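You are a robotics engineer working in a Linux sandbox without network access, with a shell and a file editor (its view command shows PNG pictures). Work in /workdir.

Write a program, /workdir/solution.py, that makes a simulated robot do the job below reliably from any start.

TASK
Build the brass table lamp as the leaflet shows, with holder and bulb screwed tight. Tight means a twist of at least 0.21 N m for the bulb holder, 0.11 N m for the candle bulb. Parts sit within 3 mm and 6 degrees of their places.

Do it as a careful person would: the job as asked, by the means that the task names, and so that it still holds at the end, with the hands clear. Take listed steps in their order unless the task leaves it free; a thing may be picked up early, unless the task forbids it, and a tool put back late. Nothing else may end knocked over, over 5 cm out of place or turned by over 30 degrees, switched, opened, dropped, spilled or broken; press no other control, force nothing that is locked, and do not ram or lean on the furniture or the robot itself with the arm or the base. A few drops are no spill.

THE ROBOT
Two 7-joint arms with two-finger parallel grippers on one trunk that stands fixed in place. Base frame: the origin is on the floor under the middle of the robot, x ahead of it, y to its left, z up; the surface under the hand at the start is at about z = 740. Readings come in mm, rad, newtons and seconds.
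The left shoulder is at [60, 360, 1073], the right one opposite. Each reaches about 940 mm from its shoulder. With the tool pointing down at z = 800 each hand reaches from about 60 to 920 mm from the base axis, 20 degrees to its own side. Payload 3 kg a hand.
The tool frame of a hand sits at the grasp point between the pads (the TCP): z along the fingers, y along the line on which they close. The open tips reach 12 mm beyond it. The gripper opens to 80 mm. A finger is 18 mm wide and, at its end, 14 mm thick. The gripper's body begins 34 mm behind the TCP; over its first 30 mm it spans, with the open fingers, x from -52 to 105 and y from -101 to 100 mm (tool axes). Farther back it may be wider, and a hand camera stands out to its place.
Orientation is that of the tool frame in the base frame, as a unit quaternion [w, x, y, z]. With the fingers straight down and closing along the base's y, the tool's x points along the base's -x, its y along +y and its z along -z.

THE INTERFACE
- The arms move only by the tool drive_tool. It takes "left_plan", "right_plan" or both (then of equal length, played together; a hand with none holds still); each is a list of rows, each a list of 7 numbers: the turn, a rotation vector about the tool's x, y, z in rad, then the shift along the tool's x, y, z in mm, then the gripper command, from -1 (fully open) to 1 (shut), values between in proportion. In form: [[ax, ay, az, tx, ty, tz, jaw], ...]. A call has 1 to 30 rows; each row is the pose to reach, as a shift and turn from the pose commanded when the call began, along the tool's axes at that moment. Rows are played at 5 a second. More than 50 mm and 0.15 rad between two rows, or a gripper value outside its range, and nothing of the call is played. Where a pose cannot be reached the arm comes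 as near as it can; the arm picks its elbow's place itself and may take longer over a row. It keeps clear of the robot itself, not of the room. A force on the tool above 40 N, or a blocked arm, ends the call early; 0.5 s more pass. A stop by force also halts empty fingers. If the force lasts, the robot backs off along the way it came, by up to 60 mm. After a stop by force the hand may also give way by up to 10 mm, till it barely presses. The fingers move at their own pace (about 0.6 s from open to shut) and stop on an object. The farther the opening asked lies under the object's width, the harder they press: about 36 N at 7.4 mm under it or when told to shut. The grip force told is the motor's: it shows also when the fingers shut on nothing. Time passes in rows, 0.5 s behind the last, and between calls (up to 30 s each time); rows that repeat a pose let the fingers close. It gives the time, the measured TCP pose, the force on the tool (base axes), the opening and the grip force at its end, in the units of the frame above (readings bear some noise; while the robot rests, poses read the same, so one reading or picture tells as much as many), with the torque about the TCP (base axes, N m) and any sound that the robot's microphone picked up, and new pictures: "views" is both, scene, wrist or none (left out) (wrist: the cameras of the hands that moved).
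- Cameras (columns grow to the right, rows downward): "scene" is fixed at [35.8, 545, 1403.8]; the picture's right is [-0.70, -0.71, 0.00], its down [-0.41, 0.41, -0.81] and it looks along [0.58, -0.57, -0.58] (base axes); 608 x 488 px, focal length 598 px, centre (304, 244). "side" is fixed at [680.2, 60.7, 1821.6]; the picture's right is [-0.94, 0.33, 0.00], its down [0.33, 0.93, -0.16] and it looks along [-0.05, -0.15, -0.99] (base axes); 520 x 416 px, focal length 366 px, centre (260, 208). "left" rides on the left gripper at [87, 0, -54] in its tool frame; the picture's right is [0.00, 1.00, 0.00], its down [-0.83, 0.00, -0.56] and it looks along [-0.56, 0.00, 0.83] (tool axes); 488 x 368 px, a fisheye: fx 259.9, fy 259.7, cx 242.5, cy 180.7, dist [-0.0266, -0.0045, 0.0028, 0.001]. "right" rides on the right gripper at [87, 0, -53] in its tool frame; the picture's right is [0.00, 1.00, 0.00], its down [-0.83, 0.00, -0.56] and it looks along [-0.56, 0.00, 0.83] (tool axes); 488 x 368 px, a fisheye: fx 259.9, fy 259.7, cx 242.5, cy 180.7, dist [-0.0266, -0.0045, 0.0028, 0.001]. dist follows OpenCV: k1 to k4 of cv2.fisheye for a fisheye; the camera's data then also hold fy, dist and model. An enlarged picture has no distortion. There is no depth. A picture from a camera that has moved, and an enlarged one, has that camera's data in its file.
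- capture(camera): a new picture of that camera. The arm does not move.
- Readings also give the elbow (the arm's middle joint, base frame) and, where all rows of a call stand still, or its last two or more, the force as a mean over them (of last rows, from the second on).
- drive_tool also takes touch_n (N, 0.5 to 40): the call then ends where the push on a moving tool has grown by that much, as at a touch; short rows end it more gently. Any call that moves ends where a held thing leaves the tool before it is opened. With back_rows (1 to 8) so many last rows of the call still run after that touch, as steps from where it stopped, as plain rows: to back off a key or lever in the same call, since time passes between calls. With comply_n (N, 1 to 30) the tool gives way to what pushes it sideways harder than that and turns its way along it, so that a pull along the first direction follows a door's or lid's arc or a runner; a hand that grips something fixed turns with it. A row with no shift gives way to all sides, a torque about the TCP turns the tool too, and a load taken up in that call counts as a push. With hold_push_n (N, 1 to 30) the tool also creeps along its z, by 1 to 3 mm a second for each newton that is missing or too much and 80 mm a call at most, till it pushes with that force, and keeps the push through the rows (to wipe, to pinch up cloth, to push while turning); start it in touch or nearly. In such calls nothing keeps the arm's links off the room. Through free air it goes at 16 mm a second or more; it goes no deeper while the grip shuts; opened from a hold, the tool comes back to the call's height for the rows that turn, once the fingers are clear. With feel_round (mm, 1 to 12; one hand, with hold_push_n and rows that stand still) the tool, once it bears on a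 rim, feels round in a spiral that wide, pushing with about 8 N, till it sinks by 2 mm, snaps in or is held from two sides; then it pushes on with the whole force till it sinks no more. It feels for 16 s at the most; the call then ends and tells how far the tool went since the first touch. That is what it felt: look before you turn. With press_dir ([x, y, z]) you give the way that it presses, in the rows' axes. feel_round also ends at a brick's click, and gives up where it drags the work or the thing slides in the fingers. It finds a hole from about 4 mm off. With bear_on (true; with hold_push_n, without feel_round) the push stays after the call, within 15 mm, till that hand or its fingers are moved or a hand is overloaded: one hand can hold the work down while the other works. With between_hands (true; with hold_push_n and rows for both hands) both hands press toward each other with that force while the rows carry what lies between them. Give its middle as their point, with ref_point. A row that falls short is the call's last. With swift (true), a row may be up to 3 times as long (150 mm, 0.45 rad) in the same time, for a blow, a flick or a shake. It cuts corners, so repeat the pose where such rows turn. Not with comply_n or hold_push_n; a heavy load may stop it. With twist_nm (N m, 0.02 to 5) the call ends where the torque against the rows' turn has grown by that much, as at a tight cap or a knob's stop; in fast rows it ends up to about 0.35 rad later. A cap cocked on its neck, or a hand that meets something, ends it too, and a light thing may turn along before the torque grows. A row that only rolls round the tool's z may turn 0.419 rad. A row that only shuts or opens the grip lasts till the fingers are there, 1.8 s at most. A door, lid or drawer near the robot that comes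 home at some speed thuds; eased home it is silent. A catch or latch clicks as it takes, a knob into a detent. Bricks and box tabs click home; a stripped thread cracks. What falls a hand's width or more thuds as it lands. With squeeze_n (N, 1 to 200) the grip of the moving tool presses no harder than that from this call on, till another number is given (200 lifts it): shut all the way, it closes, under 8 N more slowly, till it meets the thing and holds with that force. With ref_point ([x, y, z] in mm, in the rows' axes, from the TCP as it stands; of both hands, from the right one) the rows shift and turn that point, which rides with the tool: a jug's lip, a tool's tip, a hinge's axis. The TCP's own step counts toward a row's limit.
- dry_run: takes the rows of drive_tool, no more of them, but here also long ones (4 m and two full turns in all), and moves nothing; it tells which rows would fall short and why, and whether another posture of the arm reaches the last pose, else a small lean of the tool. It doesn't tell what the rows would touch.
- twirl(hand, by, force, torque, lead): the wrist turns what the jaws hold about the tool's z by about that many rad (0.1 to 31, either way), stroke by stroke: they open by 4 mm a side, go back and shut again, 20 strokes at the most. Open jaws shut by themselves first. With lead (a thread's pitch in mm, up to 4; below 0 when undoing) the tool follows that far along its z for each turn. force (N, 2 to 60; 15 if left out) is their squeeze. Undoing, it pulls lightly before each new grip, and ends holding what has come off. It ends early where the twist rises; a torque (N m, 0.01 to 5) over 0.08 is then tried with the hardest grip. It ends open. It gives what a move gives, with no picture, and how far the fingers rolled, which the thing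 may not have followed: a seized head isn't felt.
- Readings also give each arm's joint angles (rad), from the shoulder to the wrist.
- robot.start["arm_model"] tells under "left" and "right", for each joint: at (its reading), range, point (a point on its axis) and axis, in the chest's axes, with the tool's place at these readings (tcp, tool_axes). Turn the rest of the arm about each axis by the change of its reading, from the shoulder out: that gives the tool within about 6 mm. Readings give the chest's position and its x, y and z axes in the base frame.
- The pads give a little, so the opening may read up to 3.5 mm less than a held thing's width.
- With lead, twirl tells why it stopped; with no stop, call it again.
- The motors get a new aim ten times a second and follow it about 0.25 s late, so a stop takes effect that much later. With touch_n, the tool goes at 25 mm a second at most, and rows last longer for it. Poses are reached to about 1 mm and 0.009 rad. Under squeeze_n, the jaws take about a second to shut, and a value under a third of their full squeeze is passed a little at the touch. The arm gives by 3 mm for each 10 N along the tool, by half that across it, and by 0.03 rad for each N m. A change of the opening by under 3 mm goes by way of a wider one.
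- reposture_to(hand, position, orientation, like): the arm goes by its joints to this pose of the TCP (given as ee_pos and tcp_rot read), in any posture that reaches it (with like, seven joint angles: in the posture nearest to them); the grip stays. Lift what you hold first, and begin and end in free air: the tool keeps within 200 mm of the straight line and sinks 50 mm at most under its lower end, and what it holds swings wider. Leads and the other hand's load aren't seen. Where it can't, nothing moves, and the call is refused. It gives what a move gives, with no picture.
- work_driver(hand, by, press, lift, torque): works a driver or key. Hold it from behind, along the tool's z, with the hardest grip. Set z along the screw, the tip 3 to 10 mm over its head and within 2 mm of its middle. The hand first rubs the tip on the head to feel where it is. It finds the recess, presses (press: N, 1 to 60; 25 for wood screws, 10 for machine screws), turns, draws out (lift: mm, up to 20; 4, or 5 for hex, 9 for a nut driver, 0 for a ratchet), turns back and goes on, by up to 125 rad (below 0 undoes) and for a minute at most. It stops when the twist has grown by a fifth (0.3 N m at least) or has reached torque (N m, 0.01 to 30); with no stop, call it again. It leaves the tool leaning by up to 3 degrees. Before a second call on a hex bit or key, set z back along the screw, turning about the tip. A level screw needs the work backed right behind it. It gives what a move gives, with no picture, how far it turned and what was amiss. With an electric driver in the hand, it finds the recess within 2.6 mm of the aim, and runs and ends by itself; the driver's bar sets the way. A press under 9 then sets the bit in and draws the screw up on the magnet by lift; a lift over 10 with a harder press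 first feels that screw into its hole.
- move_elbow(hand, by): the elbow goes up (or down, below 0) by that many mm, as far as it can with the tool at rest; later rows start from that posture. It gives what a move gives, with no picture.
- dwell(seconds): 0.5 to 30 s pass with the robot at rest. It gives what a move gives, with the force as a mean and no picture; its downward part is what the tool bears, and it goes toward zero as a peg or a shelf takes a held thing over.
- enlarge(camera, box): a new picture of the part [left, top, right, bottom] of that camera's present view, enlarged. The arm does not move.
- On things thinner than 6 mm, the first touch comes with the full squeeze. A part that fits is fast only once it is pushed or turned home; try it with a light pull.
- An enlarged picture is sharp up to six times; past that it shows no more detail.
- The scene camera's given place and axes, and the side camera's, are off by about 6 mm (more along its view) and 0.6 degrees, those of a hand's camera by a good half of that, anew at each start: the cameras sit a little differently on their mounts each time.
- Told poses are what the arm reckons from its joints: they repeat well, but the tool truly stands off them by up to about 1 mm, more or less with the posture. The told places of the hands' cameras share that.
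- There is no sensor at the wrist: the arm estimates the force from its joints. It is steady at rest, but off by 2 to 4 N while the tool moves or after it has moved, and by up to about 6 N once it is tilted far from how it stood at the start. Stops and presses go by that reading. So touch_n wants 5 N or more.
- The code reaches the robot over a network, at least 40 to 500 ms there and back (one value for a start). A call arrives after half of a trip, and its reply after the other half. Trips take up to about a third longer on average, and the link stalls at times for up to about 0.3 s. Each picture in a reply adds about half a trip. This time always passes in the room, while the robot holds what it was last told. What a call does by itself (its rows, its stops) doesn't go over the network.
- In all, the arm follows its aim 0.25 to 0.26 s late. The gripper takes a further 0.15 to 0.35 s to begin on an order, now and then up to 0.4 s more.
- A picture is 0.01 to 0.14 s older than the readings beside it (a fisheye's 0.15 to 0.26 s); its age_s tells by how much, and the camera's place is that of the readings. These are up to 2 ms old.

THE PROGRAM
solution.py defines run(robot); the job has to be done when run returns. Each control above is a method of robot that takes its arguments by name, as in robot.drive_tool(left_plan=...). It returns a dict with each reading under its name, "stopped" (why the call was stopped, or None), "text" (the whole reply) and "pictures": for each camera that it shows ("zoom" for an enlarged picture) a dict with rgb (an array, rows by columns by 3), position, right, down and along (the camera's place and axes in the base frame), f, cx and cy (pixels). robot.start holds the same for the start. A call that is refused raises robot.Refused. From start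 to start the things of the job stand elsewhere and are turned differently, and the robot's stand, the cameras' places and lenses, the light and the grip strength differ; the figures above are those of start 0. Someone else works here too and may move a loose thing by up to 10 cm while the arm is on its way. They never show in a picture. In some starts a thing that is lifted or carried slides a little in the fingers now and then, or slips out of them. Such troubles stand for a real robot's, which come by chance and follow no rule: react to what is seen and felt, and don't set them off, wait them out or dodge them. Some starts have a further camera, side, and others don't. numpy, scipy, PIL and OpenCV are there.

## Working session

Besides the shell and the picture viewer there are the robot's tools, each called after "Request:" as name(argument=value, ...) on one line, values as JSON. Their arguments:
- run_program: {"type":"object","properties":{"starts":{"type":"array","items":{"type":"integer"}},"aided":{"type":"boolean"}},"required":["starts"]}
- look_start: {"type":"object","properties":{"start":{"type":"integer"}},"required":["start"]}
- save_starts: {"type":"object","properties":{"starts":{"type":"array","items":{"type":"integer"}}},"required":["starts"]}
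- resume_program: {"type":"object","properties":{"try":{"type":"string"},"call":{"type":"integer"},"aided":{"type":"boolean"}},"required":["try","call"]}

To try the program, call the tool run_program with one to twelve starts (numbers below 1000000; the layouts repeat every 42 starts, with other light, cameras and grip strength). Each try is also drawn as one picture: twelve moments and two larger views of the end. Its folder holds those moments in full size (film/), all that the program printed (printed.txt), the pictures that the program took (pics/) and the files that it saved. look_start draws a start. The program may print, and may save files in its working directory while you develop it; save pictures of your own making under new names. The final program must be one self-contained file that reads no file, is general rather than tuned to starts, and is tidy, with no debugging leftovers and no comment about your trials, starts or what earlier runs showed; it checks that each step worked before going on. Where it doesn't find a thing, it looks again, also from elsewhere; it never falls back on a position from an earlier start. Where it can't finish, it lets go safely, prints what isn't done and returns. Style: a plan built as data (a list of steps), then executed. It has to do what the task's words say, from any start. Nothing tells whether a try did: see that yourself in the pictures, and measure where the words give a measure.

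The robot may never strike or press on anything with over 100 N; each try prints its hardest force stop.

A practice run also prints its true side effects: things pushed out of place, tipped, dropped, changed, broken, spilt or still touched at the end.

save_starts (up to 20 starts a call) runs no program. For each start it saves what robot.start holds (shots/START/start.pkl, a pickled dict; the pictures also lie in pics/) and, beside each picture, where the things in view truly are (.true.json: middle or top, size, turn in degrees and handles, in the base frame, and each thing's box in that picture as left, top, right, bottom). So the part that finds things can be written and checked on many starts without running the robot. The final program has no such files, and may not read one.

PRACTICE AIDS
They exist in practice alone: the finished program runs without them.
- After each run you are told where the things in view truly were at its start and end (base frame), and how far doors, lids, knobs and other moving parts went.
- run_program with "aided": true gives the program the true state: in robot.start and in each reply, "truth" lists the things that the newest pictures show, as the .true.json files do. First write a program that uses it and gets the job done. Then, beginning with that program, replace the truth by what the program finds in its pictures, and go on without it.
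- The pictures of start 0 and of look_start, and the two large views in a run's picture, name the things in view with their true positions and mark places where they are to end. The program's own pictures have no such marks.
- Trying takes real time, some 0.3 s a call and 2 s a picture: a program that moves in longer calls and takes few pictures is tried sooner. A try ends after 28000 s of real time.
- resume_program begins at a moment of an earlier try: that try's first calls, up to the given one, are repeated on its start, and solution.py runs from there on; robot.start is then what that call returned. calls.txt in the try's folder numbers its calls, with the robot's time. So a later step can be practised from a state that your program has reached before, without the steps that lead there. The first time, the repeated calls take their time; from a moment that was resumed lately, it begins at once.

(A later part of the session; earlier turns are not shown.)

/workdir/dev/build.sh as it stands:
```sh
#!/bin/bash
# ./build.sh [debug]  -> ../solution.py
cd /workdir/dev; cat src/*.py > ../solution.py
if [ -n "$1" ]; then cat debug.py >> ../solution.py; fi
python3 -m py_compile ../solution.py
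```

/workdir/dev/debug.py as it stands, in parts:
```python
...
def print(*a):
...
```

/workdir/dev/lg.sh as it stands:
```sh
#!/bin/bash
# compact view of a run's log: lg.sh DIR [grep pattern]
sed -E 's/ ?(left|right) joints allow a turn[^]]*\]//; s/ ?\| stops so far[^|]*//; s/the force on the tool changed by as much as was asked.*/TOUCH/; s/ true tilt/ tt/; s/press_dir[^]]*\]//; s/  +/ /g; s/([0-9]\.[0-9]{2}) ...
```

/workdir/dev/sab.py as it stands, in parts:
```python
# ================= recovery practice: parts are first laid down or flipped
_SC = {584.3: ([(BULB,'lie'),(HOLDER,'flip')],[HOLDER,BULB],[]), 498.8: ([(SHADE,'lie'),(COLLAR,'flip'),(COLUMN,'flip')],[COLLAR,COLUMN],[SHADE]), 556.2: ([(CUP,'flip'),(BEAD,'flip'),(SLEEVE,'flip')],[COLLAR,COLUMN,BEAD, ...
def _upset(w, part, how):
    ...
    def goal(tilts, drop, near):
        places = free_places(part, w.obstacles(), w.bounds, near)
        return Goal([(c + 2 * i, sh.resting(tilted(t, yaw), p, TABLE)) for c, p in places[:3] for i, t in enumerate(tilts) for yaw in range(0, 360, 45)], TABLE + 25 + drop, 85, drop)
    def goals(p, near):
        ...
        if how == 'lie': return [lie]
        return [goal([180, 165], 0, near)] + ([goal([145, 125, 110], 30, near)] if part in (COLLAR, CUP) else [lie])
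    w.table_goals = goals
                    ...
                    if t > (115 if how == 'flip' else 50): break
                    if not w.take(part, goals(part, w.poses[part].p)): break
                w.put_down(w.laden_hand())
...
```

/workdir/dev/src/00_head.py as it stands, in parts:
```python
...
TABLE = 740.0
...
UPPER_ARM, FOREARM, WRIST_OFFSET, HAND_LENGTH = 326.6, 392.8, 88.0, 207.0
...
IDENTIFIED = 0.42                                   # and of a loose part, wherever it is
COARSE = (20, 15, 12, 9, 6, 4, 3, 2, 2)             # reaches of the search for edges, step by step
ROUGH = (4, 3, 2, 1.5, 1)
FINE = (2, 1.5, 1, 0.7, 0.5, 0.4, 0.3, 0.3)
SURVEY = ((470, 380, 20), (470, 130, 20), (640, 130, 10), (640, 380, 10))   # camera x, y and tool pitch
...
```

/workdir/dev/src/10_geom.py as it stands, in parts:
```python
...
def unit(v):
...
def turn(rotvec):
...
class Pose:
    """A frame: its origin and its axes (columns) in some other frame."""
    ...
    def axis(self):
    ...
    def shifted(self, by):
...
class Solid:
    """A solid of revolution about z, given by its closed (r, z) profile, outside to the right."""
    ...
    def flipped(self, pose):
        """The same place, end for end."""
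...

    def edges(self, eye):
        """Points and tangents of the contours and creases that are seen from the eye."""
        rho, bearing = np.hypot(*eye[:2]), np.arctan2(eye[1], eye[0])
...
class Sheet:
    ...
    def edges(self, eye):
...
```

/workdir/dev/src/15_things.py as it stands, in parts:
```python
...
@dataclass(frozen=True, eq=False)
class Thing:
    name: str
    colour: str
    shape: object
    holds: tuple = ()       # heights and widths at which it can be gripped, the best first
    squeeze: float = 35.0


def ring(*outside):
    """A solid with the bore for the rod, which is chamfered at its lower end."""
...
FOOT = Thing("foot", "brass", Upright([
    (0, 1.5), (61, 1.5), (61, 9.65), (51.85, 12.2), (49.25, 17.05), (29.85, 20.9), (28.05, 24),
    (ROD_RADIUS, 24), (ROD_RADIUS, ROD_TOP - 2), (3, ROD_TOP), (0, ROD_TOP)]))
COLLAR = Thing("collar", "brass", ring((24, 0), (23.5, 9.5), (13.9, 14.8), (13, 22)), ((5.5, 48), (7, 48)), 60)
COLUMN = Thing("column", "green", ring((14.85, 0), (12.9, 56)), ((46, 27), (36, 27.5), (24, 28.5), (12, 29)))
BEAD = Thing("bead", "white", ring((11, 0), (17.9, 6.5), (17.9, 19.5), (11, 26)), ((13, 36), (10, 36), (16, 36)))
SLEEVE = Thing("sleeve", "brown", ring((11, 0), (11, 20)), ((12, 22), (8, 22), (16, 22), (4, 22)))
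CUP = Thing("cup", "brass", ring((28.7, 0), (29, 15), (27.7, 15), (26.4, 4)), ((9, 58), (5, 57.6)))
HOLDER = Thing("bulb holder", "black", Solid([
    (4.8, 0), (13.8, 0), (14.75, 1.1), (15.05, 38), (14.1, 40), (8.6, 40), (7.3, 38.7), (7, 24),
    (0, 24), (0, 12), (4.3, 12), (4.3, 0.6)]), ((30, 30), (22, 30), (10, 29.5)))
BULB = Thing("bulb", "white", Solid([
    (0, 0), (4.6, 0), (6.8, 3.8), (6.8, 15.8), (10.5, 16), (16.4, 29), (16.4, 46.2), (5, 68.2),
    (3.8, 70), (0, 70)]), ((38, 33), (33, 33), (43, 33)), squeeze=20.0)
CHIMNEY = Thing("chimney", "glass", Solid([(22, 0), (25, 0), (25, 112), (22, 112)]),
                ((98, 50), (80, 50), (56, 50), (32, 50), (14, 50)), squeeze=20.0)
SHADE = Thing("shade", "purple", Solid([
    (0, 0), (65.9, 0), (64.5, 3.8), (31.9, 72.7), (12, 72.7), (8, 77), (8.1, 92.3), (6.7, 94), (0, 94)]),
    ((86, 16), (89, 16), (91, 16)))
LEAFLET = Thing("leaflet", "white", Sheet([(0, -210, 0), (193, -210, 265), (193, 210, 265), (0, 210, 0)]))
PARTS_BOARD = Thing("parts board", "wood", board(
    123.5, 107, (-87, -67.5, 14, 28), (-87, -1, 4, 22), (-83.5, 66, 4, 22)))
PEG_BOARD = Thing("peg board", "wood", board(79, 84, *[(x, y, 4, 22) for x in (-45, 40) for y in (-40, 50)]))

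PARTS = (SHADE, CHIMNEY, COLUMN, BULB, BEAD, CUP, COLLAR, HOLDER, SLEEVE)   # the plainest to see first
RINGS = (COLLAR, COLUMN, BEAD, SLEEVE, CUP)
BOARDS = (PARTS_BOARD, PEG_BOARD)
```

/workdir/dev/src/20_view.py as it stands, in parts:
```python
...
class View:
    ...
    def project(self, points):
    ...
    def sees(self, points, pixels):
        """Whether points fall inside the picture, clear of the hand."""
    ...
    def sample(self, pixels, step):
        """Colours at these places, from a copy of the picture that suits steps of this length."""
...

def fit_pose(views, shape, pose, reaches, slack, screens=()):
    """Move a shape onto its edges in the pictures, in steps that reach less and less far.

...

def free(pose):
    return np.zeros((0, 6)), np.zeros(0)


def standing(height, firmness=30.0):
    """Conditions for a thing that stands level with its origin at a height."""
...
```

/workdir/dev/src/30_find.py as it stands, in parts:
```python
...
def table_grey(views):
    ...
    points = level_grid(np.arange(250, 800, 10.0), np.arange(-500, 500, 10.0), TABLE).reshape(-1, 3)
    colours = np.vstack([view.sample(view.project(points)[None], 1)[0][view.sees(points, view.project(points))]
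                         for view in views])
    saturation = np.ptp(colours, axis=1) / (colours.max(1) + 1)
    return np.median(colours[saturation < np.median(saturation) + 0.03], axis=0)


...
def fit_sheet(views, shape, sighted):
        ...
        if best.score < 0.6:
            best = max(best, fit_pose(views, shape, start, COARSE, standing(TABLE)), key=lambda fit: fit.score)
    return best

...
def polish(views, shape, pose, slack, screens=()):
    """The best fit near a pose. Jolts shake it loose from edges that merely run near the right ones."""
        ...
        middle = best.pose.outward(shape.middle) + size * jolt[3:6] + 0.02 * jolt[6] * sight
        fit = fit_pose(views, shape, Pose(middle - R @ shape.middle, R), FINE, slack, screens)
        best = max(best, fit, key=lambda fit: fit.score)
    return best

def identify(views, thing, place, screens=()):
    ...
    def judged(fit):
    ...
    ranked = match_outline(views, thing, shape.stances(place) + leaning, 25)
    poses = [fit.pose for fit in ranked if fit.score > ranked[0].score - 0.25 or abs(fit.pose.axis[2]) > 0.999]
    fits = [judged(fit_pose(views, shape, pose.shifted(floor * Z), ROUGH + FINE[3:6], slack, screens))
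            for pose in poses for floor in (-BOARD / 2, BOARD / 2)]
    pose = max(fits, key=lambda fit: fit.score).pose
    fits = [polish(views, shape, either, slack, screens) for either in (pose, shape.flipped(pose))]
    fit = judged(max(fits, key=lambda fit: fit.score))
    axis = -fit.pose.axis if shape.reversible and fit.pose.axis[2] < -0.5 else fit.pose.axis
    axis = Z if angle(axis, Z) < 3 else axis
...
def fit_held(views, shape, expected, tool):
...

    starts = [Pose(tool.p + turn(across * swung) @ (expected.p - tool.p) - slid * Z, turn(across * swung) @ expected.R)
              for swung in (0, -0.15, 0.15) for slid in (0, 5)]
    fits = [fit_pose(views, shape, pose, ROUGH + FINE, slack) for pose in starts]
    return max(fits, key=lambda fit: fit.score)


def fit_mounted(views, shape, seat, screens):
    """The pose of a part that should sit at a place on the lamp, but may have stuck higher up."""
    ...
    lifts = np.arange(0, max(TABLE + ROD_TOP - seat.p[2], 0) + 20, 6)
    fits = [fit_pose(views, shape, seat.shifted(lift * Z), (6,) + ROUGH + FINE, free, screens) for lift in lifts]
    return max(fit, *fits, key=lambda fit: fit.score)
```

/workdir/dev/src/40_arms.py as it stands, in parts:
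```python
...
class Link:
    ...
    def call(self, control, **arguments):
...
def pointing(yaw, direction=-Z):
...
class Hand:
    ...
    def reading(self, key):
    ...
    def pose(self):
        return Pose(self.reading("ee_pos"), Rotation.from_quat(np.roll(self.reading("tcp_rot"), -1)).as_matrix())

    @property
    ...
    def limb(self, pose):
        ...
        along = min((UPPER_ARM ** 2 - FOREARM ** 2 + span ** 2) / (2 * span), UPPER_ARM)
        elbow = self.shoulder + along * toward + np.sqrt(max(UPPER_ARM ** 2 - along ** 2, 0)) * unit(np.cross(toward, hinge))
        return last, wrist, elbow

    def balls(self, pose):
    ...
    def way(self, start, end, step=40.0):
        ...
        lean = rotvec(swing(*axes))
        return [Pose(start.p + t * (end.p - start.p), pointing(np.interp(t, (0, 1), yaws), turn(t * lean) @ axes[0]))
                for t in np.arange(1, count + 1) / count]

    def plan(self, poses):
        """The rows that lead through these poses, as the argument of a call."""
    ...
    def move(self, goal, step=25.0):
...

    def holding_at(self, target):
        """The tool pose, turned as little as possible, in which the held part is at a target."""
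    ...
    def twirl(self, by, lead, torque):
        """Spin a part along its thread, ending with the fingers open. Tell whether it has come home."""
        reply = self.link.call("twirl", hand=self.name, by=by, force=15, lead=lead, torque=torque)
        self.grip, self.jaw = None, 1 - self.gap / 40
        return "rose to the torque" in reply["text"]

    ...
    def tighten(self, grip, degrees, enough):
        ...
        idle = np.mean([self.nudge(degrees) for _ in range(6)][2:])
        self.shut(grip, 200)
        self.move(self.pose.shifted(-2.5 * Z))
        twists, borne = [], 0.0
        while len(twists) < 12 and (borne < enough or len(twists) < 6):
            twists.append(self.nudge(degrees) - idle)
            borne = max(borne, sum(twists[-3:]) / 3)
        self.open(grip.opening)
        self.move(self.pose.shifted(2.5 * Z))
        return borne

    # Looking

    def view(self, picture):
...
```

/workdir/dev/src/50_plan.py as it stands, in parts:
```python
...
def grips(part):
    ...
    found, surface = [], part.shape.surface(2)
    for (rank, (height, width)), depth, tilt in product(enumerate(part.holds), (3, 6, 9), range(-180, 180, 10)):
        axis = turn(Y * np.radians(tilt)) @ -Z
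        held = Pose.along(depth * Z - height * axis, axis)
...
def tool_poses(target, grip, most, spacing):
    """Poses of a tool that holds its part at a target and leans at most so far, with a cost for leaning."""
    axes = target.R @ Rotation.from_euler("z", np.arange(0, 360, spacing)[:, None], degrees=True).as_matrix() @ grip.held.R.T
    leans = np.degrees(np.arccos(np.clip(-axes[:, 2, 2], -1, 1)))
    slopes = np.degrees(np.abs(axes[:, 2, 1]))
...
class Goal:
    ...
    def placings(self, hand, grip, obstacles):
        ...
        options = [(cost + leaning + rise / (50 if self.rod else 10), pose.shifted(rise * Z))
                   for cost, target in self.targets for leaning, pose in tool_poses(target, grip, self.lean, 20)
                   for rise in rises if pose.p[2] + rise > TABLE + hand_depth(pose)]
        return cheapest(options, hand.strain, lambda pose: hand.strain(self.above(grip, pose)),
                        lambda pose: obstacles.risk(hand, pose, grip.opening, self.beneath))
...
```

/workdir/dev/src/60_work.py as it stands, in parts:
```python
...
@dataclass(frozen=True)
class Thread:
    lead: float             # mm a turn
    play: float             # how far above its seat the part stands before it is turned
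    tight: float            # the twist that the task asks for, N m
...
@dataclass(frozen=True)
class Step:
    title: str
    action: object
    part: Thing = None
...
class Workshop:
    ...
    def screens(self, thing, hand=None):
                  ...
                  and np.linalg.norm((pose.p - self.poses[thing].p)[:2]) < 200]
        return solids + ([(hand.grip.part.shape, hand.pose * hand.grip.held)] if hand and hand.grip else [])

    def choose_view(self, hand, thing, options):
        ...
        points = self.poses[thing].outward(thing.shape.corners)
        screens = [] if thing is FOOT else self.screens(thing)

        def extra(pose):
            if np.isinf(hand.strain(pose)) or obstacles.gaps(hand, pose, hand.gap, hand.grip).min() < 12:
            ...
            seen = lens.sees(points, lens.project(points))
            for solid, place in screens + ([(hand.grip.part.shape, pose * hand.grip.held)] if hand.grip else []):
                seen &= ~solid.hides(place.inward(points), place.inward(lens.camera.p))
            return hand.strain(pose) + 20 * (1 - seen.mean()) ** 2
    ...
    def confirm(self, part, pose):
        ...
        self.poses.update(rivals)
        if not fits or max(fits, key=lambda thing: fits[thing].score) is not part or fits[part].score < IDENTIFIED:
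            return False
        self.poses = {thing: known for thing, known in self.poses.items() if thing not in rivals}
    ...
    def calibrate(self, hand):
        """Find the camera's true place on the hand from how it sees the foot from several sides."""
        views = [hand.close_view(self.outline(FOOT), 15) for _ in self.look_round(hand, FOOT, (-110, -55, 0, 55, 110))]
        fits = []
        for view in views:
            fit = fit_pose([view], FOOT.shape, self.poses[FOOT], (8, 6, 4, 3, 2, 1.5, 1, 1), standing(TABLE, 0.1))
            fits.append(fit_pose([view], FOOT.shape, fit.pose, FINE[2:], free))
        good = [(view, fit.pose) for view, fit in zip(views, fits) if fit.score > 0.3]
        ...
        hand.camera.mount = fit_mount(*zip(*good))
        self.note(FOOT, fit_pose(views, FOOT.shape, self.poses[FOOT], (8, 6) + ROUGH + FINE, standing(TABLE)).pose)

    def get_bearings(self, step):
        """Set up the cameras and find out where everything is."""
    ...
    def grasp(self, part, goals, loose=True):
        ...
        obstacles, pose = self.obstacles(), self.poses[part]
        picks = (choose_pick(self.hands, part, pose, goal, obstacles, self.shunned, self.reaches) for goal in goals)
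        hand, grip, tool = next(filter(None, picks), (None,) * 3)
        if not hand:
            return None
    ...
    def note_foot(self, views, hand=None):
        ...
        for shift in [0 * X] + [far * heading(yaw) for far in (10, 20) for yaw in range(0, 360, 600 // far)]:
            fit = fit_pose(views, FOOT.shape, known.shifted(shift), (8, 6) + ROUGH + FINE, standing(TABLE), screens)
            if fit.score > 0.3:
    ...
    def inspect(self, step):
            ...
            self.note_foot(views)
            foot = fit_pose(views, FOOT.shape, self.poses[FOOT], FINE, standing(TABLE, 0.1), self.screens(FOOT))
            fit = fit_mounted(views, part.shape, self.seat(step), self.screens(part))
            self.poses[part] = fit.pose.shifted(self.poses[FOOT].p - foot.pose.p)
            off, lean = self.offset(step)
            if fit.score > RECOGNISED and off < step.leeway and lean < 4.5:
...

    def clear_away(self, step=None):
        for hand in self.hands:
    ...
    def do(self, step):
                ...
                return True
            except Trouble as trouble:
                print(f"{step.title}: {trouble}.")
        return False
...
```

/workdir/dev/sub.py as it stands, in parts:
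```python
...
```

```bash
cd /workdir; dev/lg.sh runs/023_start8 . 200 | sed -n '342,358p'; echo; for s in 1 3 10 17; do echo "== $s"; dev/lg.sh runs/023_start$s 'PRINT' 150; done; dev/lg.sh runs/023_start1 . 230 | grep -B8 -A5 "did not get through"; cat dev/sim.py
```

```text
 364 753.4 grasp bead 
 364 753.4 pick none 28.1s
 364 753.4 pick none 25.8s
 366 791.3 unwind
 367 793.0 unwound left [ 380.4 440.4 1100.1] [-13. -41. -1. 152. -1. 69. -13.]
 368 793.0 pick 28.3s right [348.8 -0.4 761. ] yaw 159 lean 20 held [0. 0. 9.] [19.6 0. ] open 50 gaps [ 6.4 7.2 20. ]
 372 801.8 fit_pose 0.1s score 0.56 bead at [345.9 0.2 752.6] tilt 179.9 | err [-0.1 -0.8 -0.4] tt 180
 373 803.2 sink 
 374 805.2 sunk [348.8 -0.8 761.3] True short 0.3 F [ 0. -1.1 1.7]
 377 809.8 put_down right
 380 817.3 measure_grip right
 381 817.3 fit_held 0.4s score 0.28 bead at [370. -10.1 780.5] tilt 105.5 | err [-1. -1.1 -3.5] tt 110
 381 817.3 held [-2.5 0.5 10.7] axis deg [23.8 0.4] gap 35.0 j [ 74. 41. -17. 108. -14. 76. -24.]
 382 819.1 sink 
 383 820.7 sunk [370.2 -3.7 766.9] True short 0.1 F [ 1.3 -1. 1.2]
 383 820.7 let_go right
 385 823.6 confirm bead 

== 1
 127 293.9 PRINT UPSET bulb lie tt 93
 236 588.2 PRINT UPSET bulb holder flip tt 180
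 300 759.6 PRINT Screw the bulb holder tight: the right arm did not get through.
 377 1009.5 PRINT The bulb holder is tight at 0.58 N m.
 377 1009.5 PRINT bulb holder True
 479 1317.5 PRINT The bulb is tight at 0.46 N m.
 479 1317.5 PRINT bulb True
== 3
 134 304.2 PRINT UPSET shade lie tt 115
 150 339.2 PRINT UPSET collar flip tt 0
 238 587.6 PRINT UPSET column flip tt 180
 279 680.2 PRINT collar True
 356 861.1 PRINT column True
 394 933.0 PRINT shade True
== 10
 123 274.9 PRINT UPSET bulb lie tt 93
 172 403.1 PRINT UPSET bulb holder lie tt 90
 276 660.1 PRINT UPSET shade lie tt 115
 383 976.1 PRINT The bulb holder is tight at 0.40 N m.
 383 976.1 PRINT bulb holder True
 494 1275.0 PRINT The bulb is tight at 0.33 N m.
 494 1275.0 PRINT bulb True
 519 1324.1 PRINT Set the shade on the chimney: the shade has slipped from the fingers.
 577 1436.8 PRINT shade True
== 17
 88 161.4 PRINT UPSET collar flip tt 0
 104 214.9 PRINT UPSET cup flip tt 0
 152 382.8 PRINT UPSET chimney lie tt 89
 206 480.7 PRINT collar True
 240 540.1 PRINT cup True
 274 598.3 PRINT chimney True
 143 338.5 grasp bulb holder 
 143 338.5 pick none 36.0s
 144 338.5 pick 30.0s right [ 620.7 -167.1 785.5] yaw 120 lean 20 held [ 3.4 0. 15.4] [-19.6 0. ] open 44 gaps [ 7. 13.6 20. ]
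 147 375.1 fit_pose 0.1s score 0.57 bulb holder at [ 620. -165.9 769.8] tilt 0.0 | err [ 1. -0.9 -0.2] tt 0
 148 377.3 sink 
 149 379.6 sunk [ 621.6 -167.7 785.2] True short -0.3 F [-0.1 0.8 1.5]
 156 391.1 put_down right
 159 398.9 drive_tool {} [347.5, 171.6, 965.8] F [-0.6, 0.1, -2.2] gap 29.4 right hand out of reach, approached as far as the arm can: row 4 (row 4: the arm would meet the other arm; short by 12.0 mm and 0.03 rad)
 159 398.9 upset trouble the right arm did not get through
 159 398.9 back_off
 162 410.9 unwind
 163 412.1 unwound right [ 379.5 -440.1 1099.9] [-13. -41. -1. 152. -1. 69. -13.]
 163 412.1 put_down right
 166 419.7 measure_grip right
--
 286 736.1 unwind
 287 737.8 unwound left [ 379.9 439.8 1100.4] [-13. -41. -1. 152. -1. 69. -13.]
 288 737.8 pick 3.1s right [334.8 193. 760. ] yaw 90 lean 30 held [ 8.7 0. 11. ] [-49.6 0. ] open 44 gaps [ 4.9 7.1 20. ]
 291 744.7 fit_pose 0.2s score 0.44 bulb holder at [335.2 180.3 754.8] tilt 90.4 | err [ 0.2 -0.7 -0.2] tt 90
 292 746.9 sink 
 293 749.2 sunk [335.2 193.9 759.6] True short -0.4 F [-2.1 1.5 -0.1]
 298 756.5 measure_foot right 
 300 759.6 drive_tool {} [335.7, 192.4, 902.9] F [0.9, -0.6, -1.4] gap 29.2 right hand out of reach, approached as far as the arm can: row 5 (row 5: the arm would meet the other arm; short by 11.0 mm and 0.0 rad)
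 300 759.6 PRINT Screw the bulb holder tight: the right arm did not get through.
 300 759.6 back_off
 301 760.7 drive_tool {} [335.7, 192.6, 902.8] F [0.8, -0.5, -1.1] gap 29.2 right hand out of reach, approached as far as the arm can: row 1 (row 1: the arm would meet the other arm; short by 15.0 mm and 0.0 rad)
 303 768.5 unwind
 304 769.6 unwound right [ 380. -440.3 1099.9] [-13. -41. -1. 152. -1. 69. -13.]
 305 769.6 measure_foot right 
# crude stand-in for the robot: plays rows exactly, for offline planner checks
from fake import *
import sys
class Refused(Exception): pass
class Robot:
    Refused=Refused
    def __init__(s,st):
        s.start=start(st); s.r={k:v for k,v in s.start.items()}; s.t=0; s.width={'left':0,'right':0}
    def pose(s,h): return Pose(np.array(s.r[h+'_ee_pos'],float),Rotation.from_quat(np.roll(s.r[h+'_tcp_rot'],-1)).as_matrix())
    def drive_tool(s,left_plan=None,right_plan=None,**k):
        h,rows=('left',left_plan) if left_plan else ('right',right_plan); P=s.pose(h); last=Pose(np.zeros(3),np.eye(3))
        assert 1<=len(rows)<=30
        for row in rows:
            Q=Pose(np.array(row[3:6]),turn(row[:3])); d=last.inverse()*Q
            assert np.linalg.norm(d.p)<48 and np.linalg.norm(rotvec(d.R))<0.145,(np.linalg.norm(d.p),np.linalg.norm(rotvec(d.R))); last=Q
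        Q=P*last; s.r[h+'_ee_pos']=Q.p; s.r[h+'_tcp_rot']=np.roll(Rotation.from_matrix(Q.R).as_quat(),1); s.t+=.2*len(rows)+.7
        s.r[h+'_finger_gap']=s.w if row[6]==1 else 40*(1-row[6]); s.r['stopped']=None; s.r['text']=''; return dict(s.r)
    def reposture_to(s,hand,position,orientation,like): s.r[hand+'_ee_pos']=position; s.r[hand+'_tcp_rot']=orientation; s.r['text']=''; return dict(s.r)
    def dry_run(s,left_plan=None,right_plan=None): assert len(left_plan or right_plan)<=30; return {'text':'every row is in reach'}
LEAF={0:(934,98,-95),4:(897,-49,-89),5:(1028,201,-90),9:(941,-35,-99),22:(952,49,-79),31:(926,5,-89),36:(969,-64,-88),37:(1007,-87,-90),41:(1007,140,-90)}
def world(st):
    T=truth(st); 
    if 'leaflet' not in T and st in LEAF: T['leaflet']=dict(centre=[*LEAF[st][:2],873],yaw=LEAF[st][2])
    return {th:true_pose(th,T[n]) for th,n in NAMES.items() if n in T}

_shut=Hand.shut
def shut(s,grip,f): s.link.robot.w=grip.width; _shut(s,grip,f)
Hand.shut=shut
Hand.twirl=lambda s,*a:(setattr(s,'grip',None),True)[1]
Hand.tighten=lambda s,g,*a:(s.open(g.opening),1)[1]
Hand.close_view=lambda s,*a:None
OUT=[]
_cp=choose_pick
def choose_pick(hands,part,pose,goal,ob,*a):
    t0=time.time(); r=_cp(hands,part,pose,goal,ob,*a); dt=time.time()-t0; ts='/%.0fs'%dt if dt>6 else ''
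    if not r: OUT.append('-'+ts); return r
    hand,grip,tool=r; g=np.sort(ob.gaps(hand,tool,grip.opening))
    OUT.append(part.name[-6:]+('/l%.0f'%angle(tool.axis,-Z) if angle(tool.axis,-Z)>1 else '')+('/f%.0f'%angle(grip.held.axis,-Z) if angle(grip.held.axis,-Z)>1 else '')+('/g%.0f'%g[0] if g[0]<3 else '')+ts+('/X' if hand.side*pose.p[1]<-120 else ''))
    return r
import dv; dv.choose_pick=choose_pick; dv.print=lambda *a:None
class W(Workshop):
    def locate(s,part):
        h=s.nearest_hand(s.poses[part].p); n=len(list(s.look_round(h,part,(-85,0,85))))
        if n<3: OUT.append('(%d views)'%n)
    def measure_grip(s,hand): pass
    def aim(s,hand,part): return np.zeros(3)
    def note_foot(s,views,hand=None): pass
    def put_down(s,hand):
        part=hand.grip.part; Workshop.put_down(s,hand); p=s.poses[part]; t=angle(p.axis,Z); sh=part.shape
        OUT.append('down(%.0f,%.0f,t%.0f,h%.0f,l%.0f)'%(*p.p[:2],t,p.p[2]-sh.depth(p.axis)-TABLE,angle(hand.pose.axis,-Z)))
        s.poses[part]=sh.resting(Z if t<sh.tipping_tilt else tilted(sh.lying_tilts[0],np.degrees(np.arctan2(p.axis[1],p.axis[0]))),s.middle(part),TABLE)
    def inspect(s,step):
        r=s.poses[step.part].p[2]-TABLE-step.seat
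        if r>12 and step.part not in (COLLAR,): OUT.append('rise%.0f'%r)
        s.poses[step.part]=s.seat(step)
        n=len(list(s.look_round(min(s.hands,key=lambda h:np.linalg.norm(h.pose.p-s.poses[FOOT].p)),step.part,(-45,45),s.poses[FOOT].p+.6*(step.seat+step.part.shape.height)*Z)))
        if n<2: OUT.append('(insp %d)'%n)
        return True
if __name__=='__main__':
  mode=sys.argv[1]
  for st in map(int,sys.argv[2:]):
    R=Robot(st); w=W(R); w.poses=world(st); OUT.clear(); t0=time.time(); rng=np.random.default_rng(st)
    w.bounds=(np.array([290,-600]),np.array([1100,600]))
    for step in PLAN[1:-1]:
        try:
            part=step.part; sh=part.shape
            if mode!='as' and not (mode=='lie' and part in (COLLAR,CUP)) and not (mode=='flat' and part not in (COLLAR,CUP)):
                ob=Obstacles({k:v for k,v in w.poses.items() if k is not part}); pl=free_places(part,ob,w.bounds,w.poses[part].p)
                w.poses[part]=sh.resting(-Z if mode in ('flip','flat') and part not in (BULB,SHADE,CHIMNEY) else tilted(sh.lying_tilts[0],rng.uniform(0,360)),pl[rng.integers(len(pl))][1],TABLE)
            w.back_off(); step.action(w,step)
        except Trouble as e:
            OUT.append('TROUBLE(%s)'%e)
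            for h in w.hands: h.grip=None; h.move(h.pose.shifted(150*Z))
            w.poses[part]=w.seat(step); w.accept(step)
    print(st,' '.join(OUT),'sim %.0f cpu %.0f'%(R.t,time.time()-t0),flush=True)
```

```bash
cd /workdir/dev; export OMP_NUM_THREADS=1; python3 -c "
from sub import *
sub('50_plan.py','goal([lying, lying + 20], 0)]','goal([lying, lying + 8], 15)]')
"; ./build.sh; cat dv.py | head -20; (timeout 560 python3 sim.py flip 8 0 > /tmp/a.txt 2>&1 &) ; timeout 560 python3 sim.py flip 5 17 > /tmp/b.txt 2>&1; sleep 5; cat /tmp/a.txt /tmp/b.txt
```

```text
# dev helpers: load the program's source and saved views
import glob,json,sys,os,time
sys.path.insert(0,'/workdir/dev')
exec(''.join(open(f).read() for f in sorted(glob.glob('/workdir/dev/src/*.py'))))
from truth import truth,start
from mont import mont
np.set_printoptions(precision=2,suppress=True,linewidth=170)
def _q(q): return Rotation.from_quat([q[1],q[2],q[3],q[0]]).as_matrix()
import functools
@functools.cache
def told_mount(st,h):
    S=start(st); d=S['pictures'][h]
    return Pose(np.array(S[h+'_ee_pos']),_q(S[h+'_tcp_rot'])).inverse()*Pose(np.array(d['position']),Rotation.from_matrix(np.array([d['right'],d['down'],d['along']]).T).as_matrix())
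def loadview(path,hand=None,mount=None):
    d=json.load(open(path+'.json')); d['rgb']=cv2.imread(path+'.png')[:,:,::-1].copy(); s=d['state']
    if hand is None: hand=min(('left','right'),key=lambda h:abs(np.linalg.norm(np.array(s[h+'_ee_pos'])-d['position'])-102))
    tool=Pose(np.array(s[hand+'_ee_pos']),_q(s[hand+'_tcp_rot']))
    cam=Pose(np.array(d['position']),Rotation.from_matrix(np.array([d['right'],d['down'],d['along']]).T).as_matrix())
    told=told_mount(int(path.split('_start')[1].split('/')[0]),hand)
    v=View(d,Camera(told) if mount is None else mount[hand],tool,s[hand+'_finger_gap']); v.hand=hand; v.state=s
8 -/10s -/10s -/11s collar/l10/f170 down(380,-2,t130,h-2,l40) collar/l50/f80 -/12s -/12s column/l40/f140/18s down(380,18,t92,h-2,l48) column/l22/f70 -/14s -/14s bead/l30/f150/19s down(370,-13,t90,h14,l60) bead/l30/f60 -/19s -/19s sleeve/l30/f150/18s down(370,10,t90,h14,l60) sleeve/l20/f70 -/10s -/9s cup/l30/f150/g3/10s down(387,-10,t73,h28,l77) cup -/12s -/12s -/12s holder/l30/f150/13s down(380,-20,t90,h14,l60) - holder/l30/f60 holder - bulb/l10/f80/X bulb himney/l30/f60 shade/l35/f80/X sim 893 cpu 295
5 -/11s -/10s -/12s collar/l20/f160 down(380,8,t130,h-2,l30) collar/l50/f80 -/14s -/14s column/l40/f140/16s down(380,-28,t92,h-1,l48) column/l32/f60 -/16s -/16s bead/l30/f150/20s down(370,13,t90,h14,l60) bead/l30/f60 -/21s -/21s sleeve/l30/f150/23s down(370,-10,t90,h14,l60) sleeve/l20/f70 -/11s -/11s cup/l30/f150/g3/11s down(387,-100,t73,h14,l77) cup -/16s -/16s -/16s holder/l30/f150/20s down(380,20,t90,h14,l60) - holder/l30/f60 holder - bulb/l20/f70 bulb himney/l30/f60 shade/l45/f70 sim 874 cpu 346
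```

```bash
cd /workdir/dev; awk 'length>110{print FILENAME":"FNR": "length}' src/*.py; cat > lint.py <<'E'
import ast,sys,glob,re,collections
src=''.join(open(f).read() for f in sorted(glob.glob('/workdir/dev/src/*.py')))
t=ast.parse(src)
names=collections.Counter(re.findall(r'[A-Za-z_]\w*',src))
for n in ast.walk(t):
    if isinstance(n,(ast.FunctionDef,ast.ClassDef)) and names[n.name]<2: print('unused def',n.name)
    if isinstance(n,(ast.Import,ast.ImportFrom)):
        for a in n.names:
            if names[a.asname or a.name]<2: print('unused import',a.name)
    if isinstance(n,ast.FunctionDef):
        st={x.id for x in ast.walk(n) if isinstance(x,ast.Name) and isinstance(x.ctx,ast.Store)}|{a.arg for a in n.args.args}
        ld={x.id for x in ast.walk(n) if isinstance(x,ast.Name) and isinstance(x.ctx,ast.Load)}
        u=st-ld-{'_','self'}
        if u: print(n.name,'unused',u)
for n in t.body:
    if isinstance(n,ast.Assign):
        for x in ast.walk(n.targets[0]):
            if isinstance(x,ast.Name) and names[x.id]<2: print('unused const',x.id)
attrs=collections.Counter(re.findall(r'\.(\w+)',src))
for a in set(re.findall(r'self\.(\w+) = ',src)):
    if attrs[a]<2: print('unused attr',a)
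for i,l in enumerate(src.split('\n')):
    if len(l)>110: print(i+1,len(l),l.strip()[:60])
E
python3 lint.py | grep -v '^[0-9]'
```

```text
src/15_things.py:28: 111
src/15_things.py:30: 113
src/30_find.py:12: 111
src/30_find.py:108: 111
src/30_find.py:142: 111
src/30_find.py:171: 119
src/30_find.py:183: 113
src/40_arms.py:63: 113
src/40_arms.py:91: 125
src/40_arms.py:137: 117
src/50_plan.py:87: 112
src/50_plan.py:99: 125
src/50_plan.py:144: 112
src/60_work.py:84: 113
src/60_work.py:197: 115
src/60_work.py:222: 119
src/60_work.py:225: 114
src/60_work.py:231: 115
src/60_work.py:269: 116
src/60_work.py:377: 116
src/60_work.py:439: 112
free unused {'pose'}
unused def __mul__
edges unused {'eye'}
get_bearings unused {'step'}
clear_away unused {'step'}
```

```bash
cd /workdir/dev; cp -r src src_before_tidy; cat > /tmp/e.py <<'E'
import sys; sys.path.insert(0,'/workdir/dev')
from sub import *
sub('15_things.py','''COLLAR = Thing("collar", "brass", ring((24, 0), (23.5, 9.5), (13.9, 14.8), (13, 22)), ((5.5, 48), (7, 48)), 60)
COLUMN = Thing("column", "green", ring((14.85, 0), (12.9, 56)), ((46, 27), (36, 27.5), (24, 28.5), (12, 29)))
BEAD = Thing("bead", "white", ring((11, 0), (17.9, 6.5), (17.9, 19.5), (11, 26)), ((13, 36), (10, 36), (16, 36)))
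SLEEVE = Thing("sleeve", "brown", ring((11, 0), (11, 20)), ((12, 22), (8, 22), (16, 22), (4, 22)))
CUP = Thing("cup", "brass", ring((28.7, 0), (29, 15), (27.7, 15), (26.4, 4)), ((9, 58), (5, 57.6)))
HOLDER = Thing("bulb holder", "black", Solid([
    (4.8, 0), (13.8, 0), (14.75, 1.1), (15.05, 38), (14.1, 40), (8.6, 40), (7.3, 38.7), (7, 24),
    (0, 24), (0, 12), (4.3, 12), (4.3, 0.6)]), ((30, 30), (22, 30), (10, 29.5)))
BULB = Thing("bulb", "white", Solid([
    (0, 0), (4.6, 0), (6.8, 3.8), (6.8, 15.8), (10.5, 16), (16.4, 29), (16.4, 46.2), (5, 68.2),
    (3.8, 70), (0, 70)]), ((38, 33), (33, 33), (43, 33)), squeeze=20.0)
CHIMNEY = Thing("chimney", "glass", Solid([(22, 0), (25, 0), (25, 112), (22, 112)]),
                ((98, 50), (80, 50), (56, 50), (32, 50), (14, 50)), squeeze=20.0)
SHADE = Thing("shade", "purple", Solid([
    (0, 0), (65.9, 0), (64.5, 3.8), (31.9, 72.7), (12, 72.7), (8, 77), (8.1, 92.3), (6.7, 94), (0, 94)]),
    ((86, 16), (89, 16), (91, 16)))
''','''COLLAR = Thing("collar", "brass", ring((24, 0), (23.5, 9.5), (13.9, 14.8), (13, 22)),
               holds=((5.5, 48), (7, 48)), squeeze=60.0)
COLUMN = Thing("column", "green", ring((14.85, 0), (12.9, 56)),
               holds=((46, 27), (36, 27.5), (24, 28.5), (12, 29)))
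BEAD = Thing("bead", "white", ring((11, 0), (17.9, 6.5), (17.9, 19.5), (11, 26)),
             holds=((13, 36), (10, 36), (16, 36)))
SLEEVE = Thing("sleeve", "brown", ring((11, 0), (11, 20)),
               holds=((12, 22), (8, 22), (16, 22), (4, 22)))
CUP = Thing("cup", "brass", ring((28.7, 0), (29, 15), (27.7, 15), (26.4, 4)),
            holds=((9, 58), (5, 57.6)))
HOLDER = Thing("bulb holder", "black",
               Solid([(4.8, 0), (13.8, 0), (14.75, 1.1), (15.05, 38), (14.1, 40), (8.6, 40), (7.3, 38.7),
                      (7, 24), (0, 24), (0, 12), (4.3, 12), (4.3, 0.6)]),
               holds=((30, 30), (22, 30), (10, 29.5)))
BULB = Thing("bulb", "white",
             Solid([(0, 0), (4.6, 0), (6.8, 3.8), (6.8, 15.8), (10.5, 16), (16.4, 29), (16.4, 46.2),
                    (5, 68.2), (3.8, 70), (0, 70)]),
             holds=((38, 33), (33, 33), (43, 33)), squeeze=20.0)
CHIMNEY = Thing("chimney", "glass", Solid([(22, 0), (25, 0), (25, 112), (22, 112)]),
                holds=((98, 50), (80, 50), (56, 50), (32, 50), (14, 50)), squeeze=20.0)
SHADE = Thing("shade", "purple",
              Solid([(0, 0), (65.9, 0), (64.5, 3.8), (31.9, 72.7), (12, 72.7), (8, 77), (8.1, 92.3),
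                     (6.7, 94), (0, 94)]),
              holds=((86, 16), (89, 16), (91, 16)))
''')
sub('15_things.py','''class Thing:
    name: str''','''class Thing:
    """Something on the worktop, as it looks and as it is handled."""
    name: str''')
sub('15_things.py','''    squeeze: float = 35.0
''','''    squeeze: float = 35.0   # the force with which it is carried, N
''')
sub('30_find.py','''    colours = np.vstack([view.sample(view.project(points)[None], 1)[0][view.sees(points, view.project(points))]
                         for view in views])
''','''    pixels = [view.project(points) for view in views]
    colours = np.vstack([view.sample(at[None], 1)[0][view.sees(points, at)] for view, at in zip(views, pixels)])
''')
sub('30_find.py','''    colours = np.vstack([view.sample(at[None], 1)[0][view.sees(points, at)] for view, at in zip(views, pixels)])
''','''    colours = np.vstack([view.sample(at[None], 1)[0][view.sees(points, at)]
                         for view, at in zip(views, pixels)])
''')
sub('30_find.py','''            best = max(best, fit_pose(views, shape, start, COARSE, standing(TABLE)), key=lambda fit: fit.score)
''','''            best = best_of([best, fit_pose(views, shape, start, COARSE, standing(TABLE))])
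''')
sub('30_find.py','''        fit = fit_pose(views, shape, Pose(middle - R @ shape.middle, R), FINE, slack, screens)
        best = max(best, fit, key=lambda fit: fit.score)
''','''        best = best_of([best, fit_pose(views, shape, Pose(middle - R @ shape.middle, R), FINE, slack, screens)])
''')
sub('30_find.py','''        best = best_of([best, fit_pose(views, shape, Pose(middle - R @ shape.middle, R), FINE, slack, screens)])
''','''        fit = fit_pose(views, shape, Pose(middle - R @ shape.middle, R), FINE, slack, screens)
        best = best_of([best, fit])
''')
sub('30_find.py','''    poses = [fit.pose for fit in ranked if fit.score > ranked[0].score - 0.25 or abs(fit.pose.axis[2]) > 0.999]
''','''    poses = [fit.pose for fit in ranked
             if fit.score > ranked[0].score - 0.25 or abs(fit.pose.axis[2]) > 0.999]
''')
sub('30_find.py','''    pose = max(fits, key=lambda fit: fit.score).pose
    fits = [polish(views, shape, either, slack, screens) for either in (pose, shape.flipped(pose))]
    fit = judged(max(fits, key=lambda fit: fit.score))
''','''    pose = best_of(fits).pose
    fit = judged(best_of(polish(views, shape, end, slack, screens) for end in (pose, shape.flipped(pose))))
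''')
sub('30_find.py','''    starts = [Pose(tool.p + turn(across * swung) @ (expected.p - tool.p) - slid * Z, turn(across * swung) @ expected.R)
              for swung in (0, -0.15, 0.15) for slid in (0, 5)]
    fits = [fit_pose(views, shape, pose, ROUGH + FINE, slack) for pose in starts]
    return max(fits, key=lambda fit: fit.score)
''','''    starts = [Pose(tool.p - slid * Z, turn(across * swung)) * expected.shifted(-tool.p)
              for swung in (0, -0.15, 0.15) for slid in (0, 5)]
    return best_of(fit_pose(views, shape, pose, ROUGH + FINE, slack) for pose in starts)
''')
sub('30_find.py','''    fits = [fit_pose(views, shape, seat.shifted(lift * Z), (6,) + ROUGH + FINE, free, screens) for lift in lifts]
    return max(fit, *fits, key=lambda fit: fit.score)
''','''    return best_of([fit] + [fit_pose(views, shape, seat.shifted(lift * Z), (6,) + ROUGH + FINE, free, screens)
                            for lift in lifts])
''')
sub('20_view.py','''def fit_pose(views,''','''def best_of(fits):
    return max(fits, key=lambda fit: fit.score)


def fit_pose(views,''')
sub('20_view.py','''def free(pose):
    return''','''def free(_pose):
    """No further conditions."""
    return''')
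sub('10_geom.py','''    def edges(self, eye):
        run = ''','''    def edges(self, _eye):
        run = ''')
sub('40_arms.py','''        return Pose(self.reading("ee_pos"), Rotation.from_quat(np.roll(self.reading("tcp_rot"), -1)).as_matrix())
''','''        orientation = Rotation.from_quat(np.roll(self.reading("tcp_rot"), -1))
        return Pose(self.reading("ee_pos"), orientation.as_matrix())
''')
sub('40_arms.py','''        elbow = self.shoulder + along * toward + np.sqrt(max(UPPER_ARM ** 2 - along ** 2, 0)) * unit(np.cross(toward, hinge))
        return last, wrist, elbow
''','''        aside = np.sqrt(max(UPPER_ARM ** 2 - along ** 2, 0))
        return last, wrist, self.shoulder + along * toward + aside * unit(np.cross(toward, hinge))
''')
sub('40_arms.py','''        return [Pose(start.p + t * (end.p - start.p), pointing(np.interp(t, (0, 1), yaws), turn(t * lean) @ axes[0]))
                for t in np.arange(1, count + 1) / count]
''','''        return [Pose(start.p + t * (end.p - start.p),
                     pointing(np.interp(t, (0, 1), yaws), turn(t * lean) @ axes[0]))
                for t in np.arange(1, count + 1) / count]
''')
sub('40_arms.py','''        self.shut(grip, 200)
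        self.move(self.pose.shifted(-2.5 * Z))
        twists, borne = [], 0.0
        while len(twists) < 12 and (borne < enough or len(twists) < 6):
            twists.append(self.nudge(degrees) - idle)
            borne = max(borne, sum(twists[-3:]) / 3)
        self.open(grip.opening)
''','''        twists, borne = [], 0.0
        self.shut(grip, 200)
        try:
            self.move(self.pose.shifted(-2.5 * Z))
            while len(twists) < 12 and (borne < enough or len(twists) < 6):
                twists.append(self.nudge(degrees) - idle)
                borne = max(borne, sum(twists[-3:]) / 3)
        finally:
            self.open(grip.opening)
''')
sub('40_arms.py','''        reply = self.link.call("twirl", hand=self.name, by=by, force=15, lead=lead, torque=torque)
        self.grip, self.jaw = None, 1 - self.gap / 40
''','''        reply = self.link.call("twirl", hand=self.name, by=by, force=15, lead=lead, torque=torque)
        self.grip, self.jaw = None, 1 - self.gap / 40
''')
sub('50_plan.py','''    for (rank, (height, width)), depth, tilt in product(enumerate(part.holds), (3, 6, 9), range(-180, 180, 10)):
''','''    ways = product(enumerate(part.holds), (3, 6, 9), range(-180, 180, 10))
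    for (rank, (height, width)), depth, tilt in ways:
''')
sub('50_plan.py','''    axes = target.R @ Rotation.from_euler("z", np.arange(0, 360, spacing)[:, None], degrees=True).as_matrix() @ grip.held.R.T
''','''    rolls = Rotation.from_euler("z", np.arange(0, 360, spacing)[:, None], degrees=True)
    axes = target.R @ rolls.as_matrix() @ grip.held.R.T
''')
sub('50_plan.py','''                   for cost, target in self.targets for leaning, pose in tool_poses(target, grip, self.lean, 20)
''','''                   for cost, target in self.targets
                   for leaning, pose in tool_poses(target, grip, self.lean, 20)
''')
sub('60_work.py','''        screens = [] if thing is FOOT else self.screens(thing)

        def extra(pose):''','''        screens = [] if thing is FOOT else self.screens(thing)

        def extra(pose):''')
sub('60_work.py','''            for solid, place in screens + ([(hand.grip.part.shape, pose * hand.grip.held)] if hand.grip else []):
''','''            for solid, place in screens + hand.load(pose):
''')
sub('60_work.py','''        return solids + ([(hand.grip.part.shape, hand.pose * hand.grip.held)] if hand and hand.grip else [])
''','''        return solids + (hand.load(hand.pose) if hand else [])
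''')
sub('40_arms.py','''    def holding_at(self, target):''','''    def load(self, pose):
        """Shape and pose of what is held, if anything, with the tool at a pose."""
        return [(self.grip.part.shape, pose * self.grip.held)] if self.grip else []

    def holding_at(self, target):''')
sub('60_work.py','''        if not fits or max(fits, key=lambda thing: fits[thing].score) is not part or fits[part].score < IDENTIFIED:
''','''        if not fits or best_of(fits.values()) is not fits[part] or fits[part].score < IDENTIFIED:
''')
sub('60_work.py','''        views = [hand.close_view(self.outline(FOOT), 15) for _ in self.look_round(hand, FOOT, (-110, -55, 0, 55, 110))]
        fits = []
        for view in views:
            fit = fit_pose([view], FOOT.shape, self.poses[FOOT], (8, 6, 4, 3, 2, 1.5, 1, 1), standing(TABLE, 0.1))
''','''        known, sides, fits = self.poses[FOOT], (-110, -55, 0, 55, 110), []
        views = [hand.close_view(self.outline(FOOT), 15) for _ in self.look_round(hand, FOOT, sides)]
        for view in views:
            fit = fit_pose([view], FOOT.shape, known, (8, 6, 4, 3, 2, 1.5, 1, 1), standing(TABLE, 0.1))
''')
sub('60_work.py','''        self.note(FOOT, fit_pose(views, FOOT.shape, self.poses[FOOT], (8, 6) + ROUGH + FINE, standing(TABLE)).pose)
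''','''        self.note(FOOT, fit_pose(views, FOOT.shape, known, WIDE + FINE, standing(TABLE)).pose)
''')
sub('60_work.py','''known.shifted(shift), (8, 6) + ROUGH + FINE, standing''','''known.shifted(shift), WIDE + FINE, standing''')
sub('00_head.py','''ROUGH = (4, 3, 2, 1.5, 1)
''','''WIDE = (8, 6, 4, 3, 2, 1.5, 1)
ROUGH = (4, 3, 2, 1.5, 1)
''')
sub('60_work.py','''known, (8, 6, 4, 3, 2, 1.5, 1, 1), standing''','''known, WIDE + (1,), standing''')
sub('60_work.py','''        picks = (choose_pick(self.hands, part, pose, goal, obstacles, self.shunned, self.reaches) for goal in goals)
''','''        picks = (choose_pick(self.hands, part, pose, goal, obstacles, self.shunned, self.reaches)
                 for goal in goals)
''')
sub('60_work.py','''            foot = fit_pose(views, FOOT.shape, self.poses[FOOT], FINE, standing(TABLE, 0.1), self.screens(FOOT))
            fit = fit_mounted(views, part.shape, self.seat(step), self.screens(part))
            self.poses[part] = fit.pose.shifted(self.poses[FOOT].p - foot.pose.p)
''','''            known = self.poses[FOOT]
            foot = fit_pose(views, FOOT.shape, known, FINE, standing(TABLE, 0.1), self.screens(FOOT))
            fit = fit_mounted(views, part.shape, self.seat(step), self.screens(part))
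            self.poses[part] = fit.pose.shifted(known.p - foot.pose.p)
''')
sub('60_work.py','def get_bearings(self, step):','def get_bearings(self, _step):')
sub('60_work.py','def clear_away(self, step=None):','def clear_away(self, _step=None):')
sub('60_work.py','''            except Trouble as trouble:
''','''            except (Trouble, np.linalg.LinAlgError) as trouble:
''')
sub('60_work.py','''class Thread:
''','''class Thread:
    """How a part is screwed."""
''')
sub('60_work.py','''class Step:
''','''class Step:
    """One step of the plan: a method of Workshop, and what it is to work on."""
''')
E
python3 /tmp/e.py; python3 lint.py
```

```text
free unused {'_pose'}
unused def __mul__
edges unused {'_eye'}
get_bearings unused {'_step'}
clear_away unused {'_step'}
```

```bash
cd /workdir/dev; python3 - <<'E'
s=open('sab.py').read()
s=s.replace("TABLE + 25 + drop, 85, drop)","TABLE + 25 + drop, 100, drop)").replace("[goal([145, 125, 110], 30, near)]","[goal([145, 125, 110], 75, near)]")
s=s.replace("498.8: ([(SHADE,'lie'),(COLLAR,'flip'),(COLUMN,'flip')],[COLLAR,COLUMN],[SHADE])","498.8: ([(COLLAR,'flip'),(CUP,'flip')],[COLLAR],[CUP])")
s=s.replace("515.5: ([(COLLAR,'flip'),(CUP,'flip'),(CHIMNEY,'lie')],[COLLAR],[CUP,CHIMNEY])","515.5: ([(COLLAR,'flip'),(CUP,'flip')],[COLLAR],[CUP])")
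s=s.replace("if not w.take(part, goals(part, w.poses[part].p)): break","if not w.take(part, goals(part, w.poses[part].p)): _log('no take'); break")
open('sab.py','w').write(s)
E
./build.sh debug; cat sab.py >> ../solution.py; python3 -m py_compile ../solution.py
```

```text
(no output)
```

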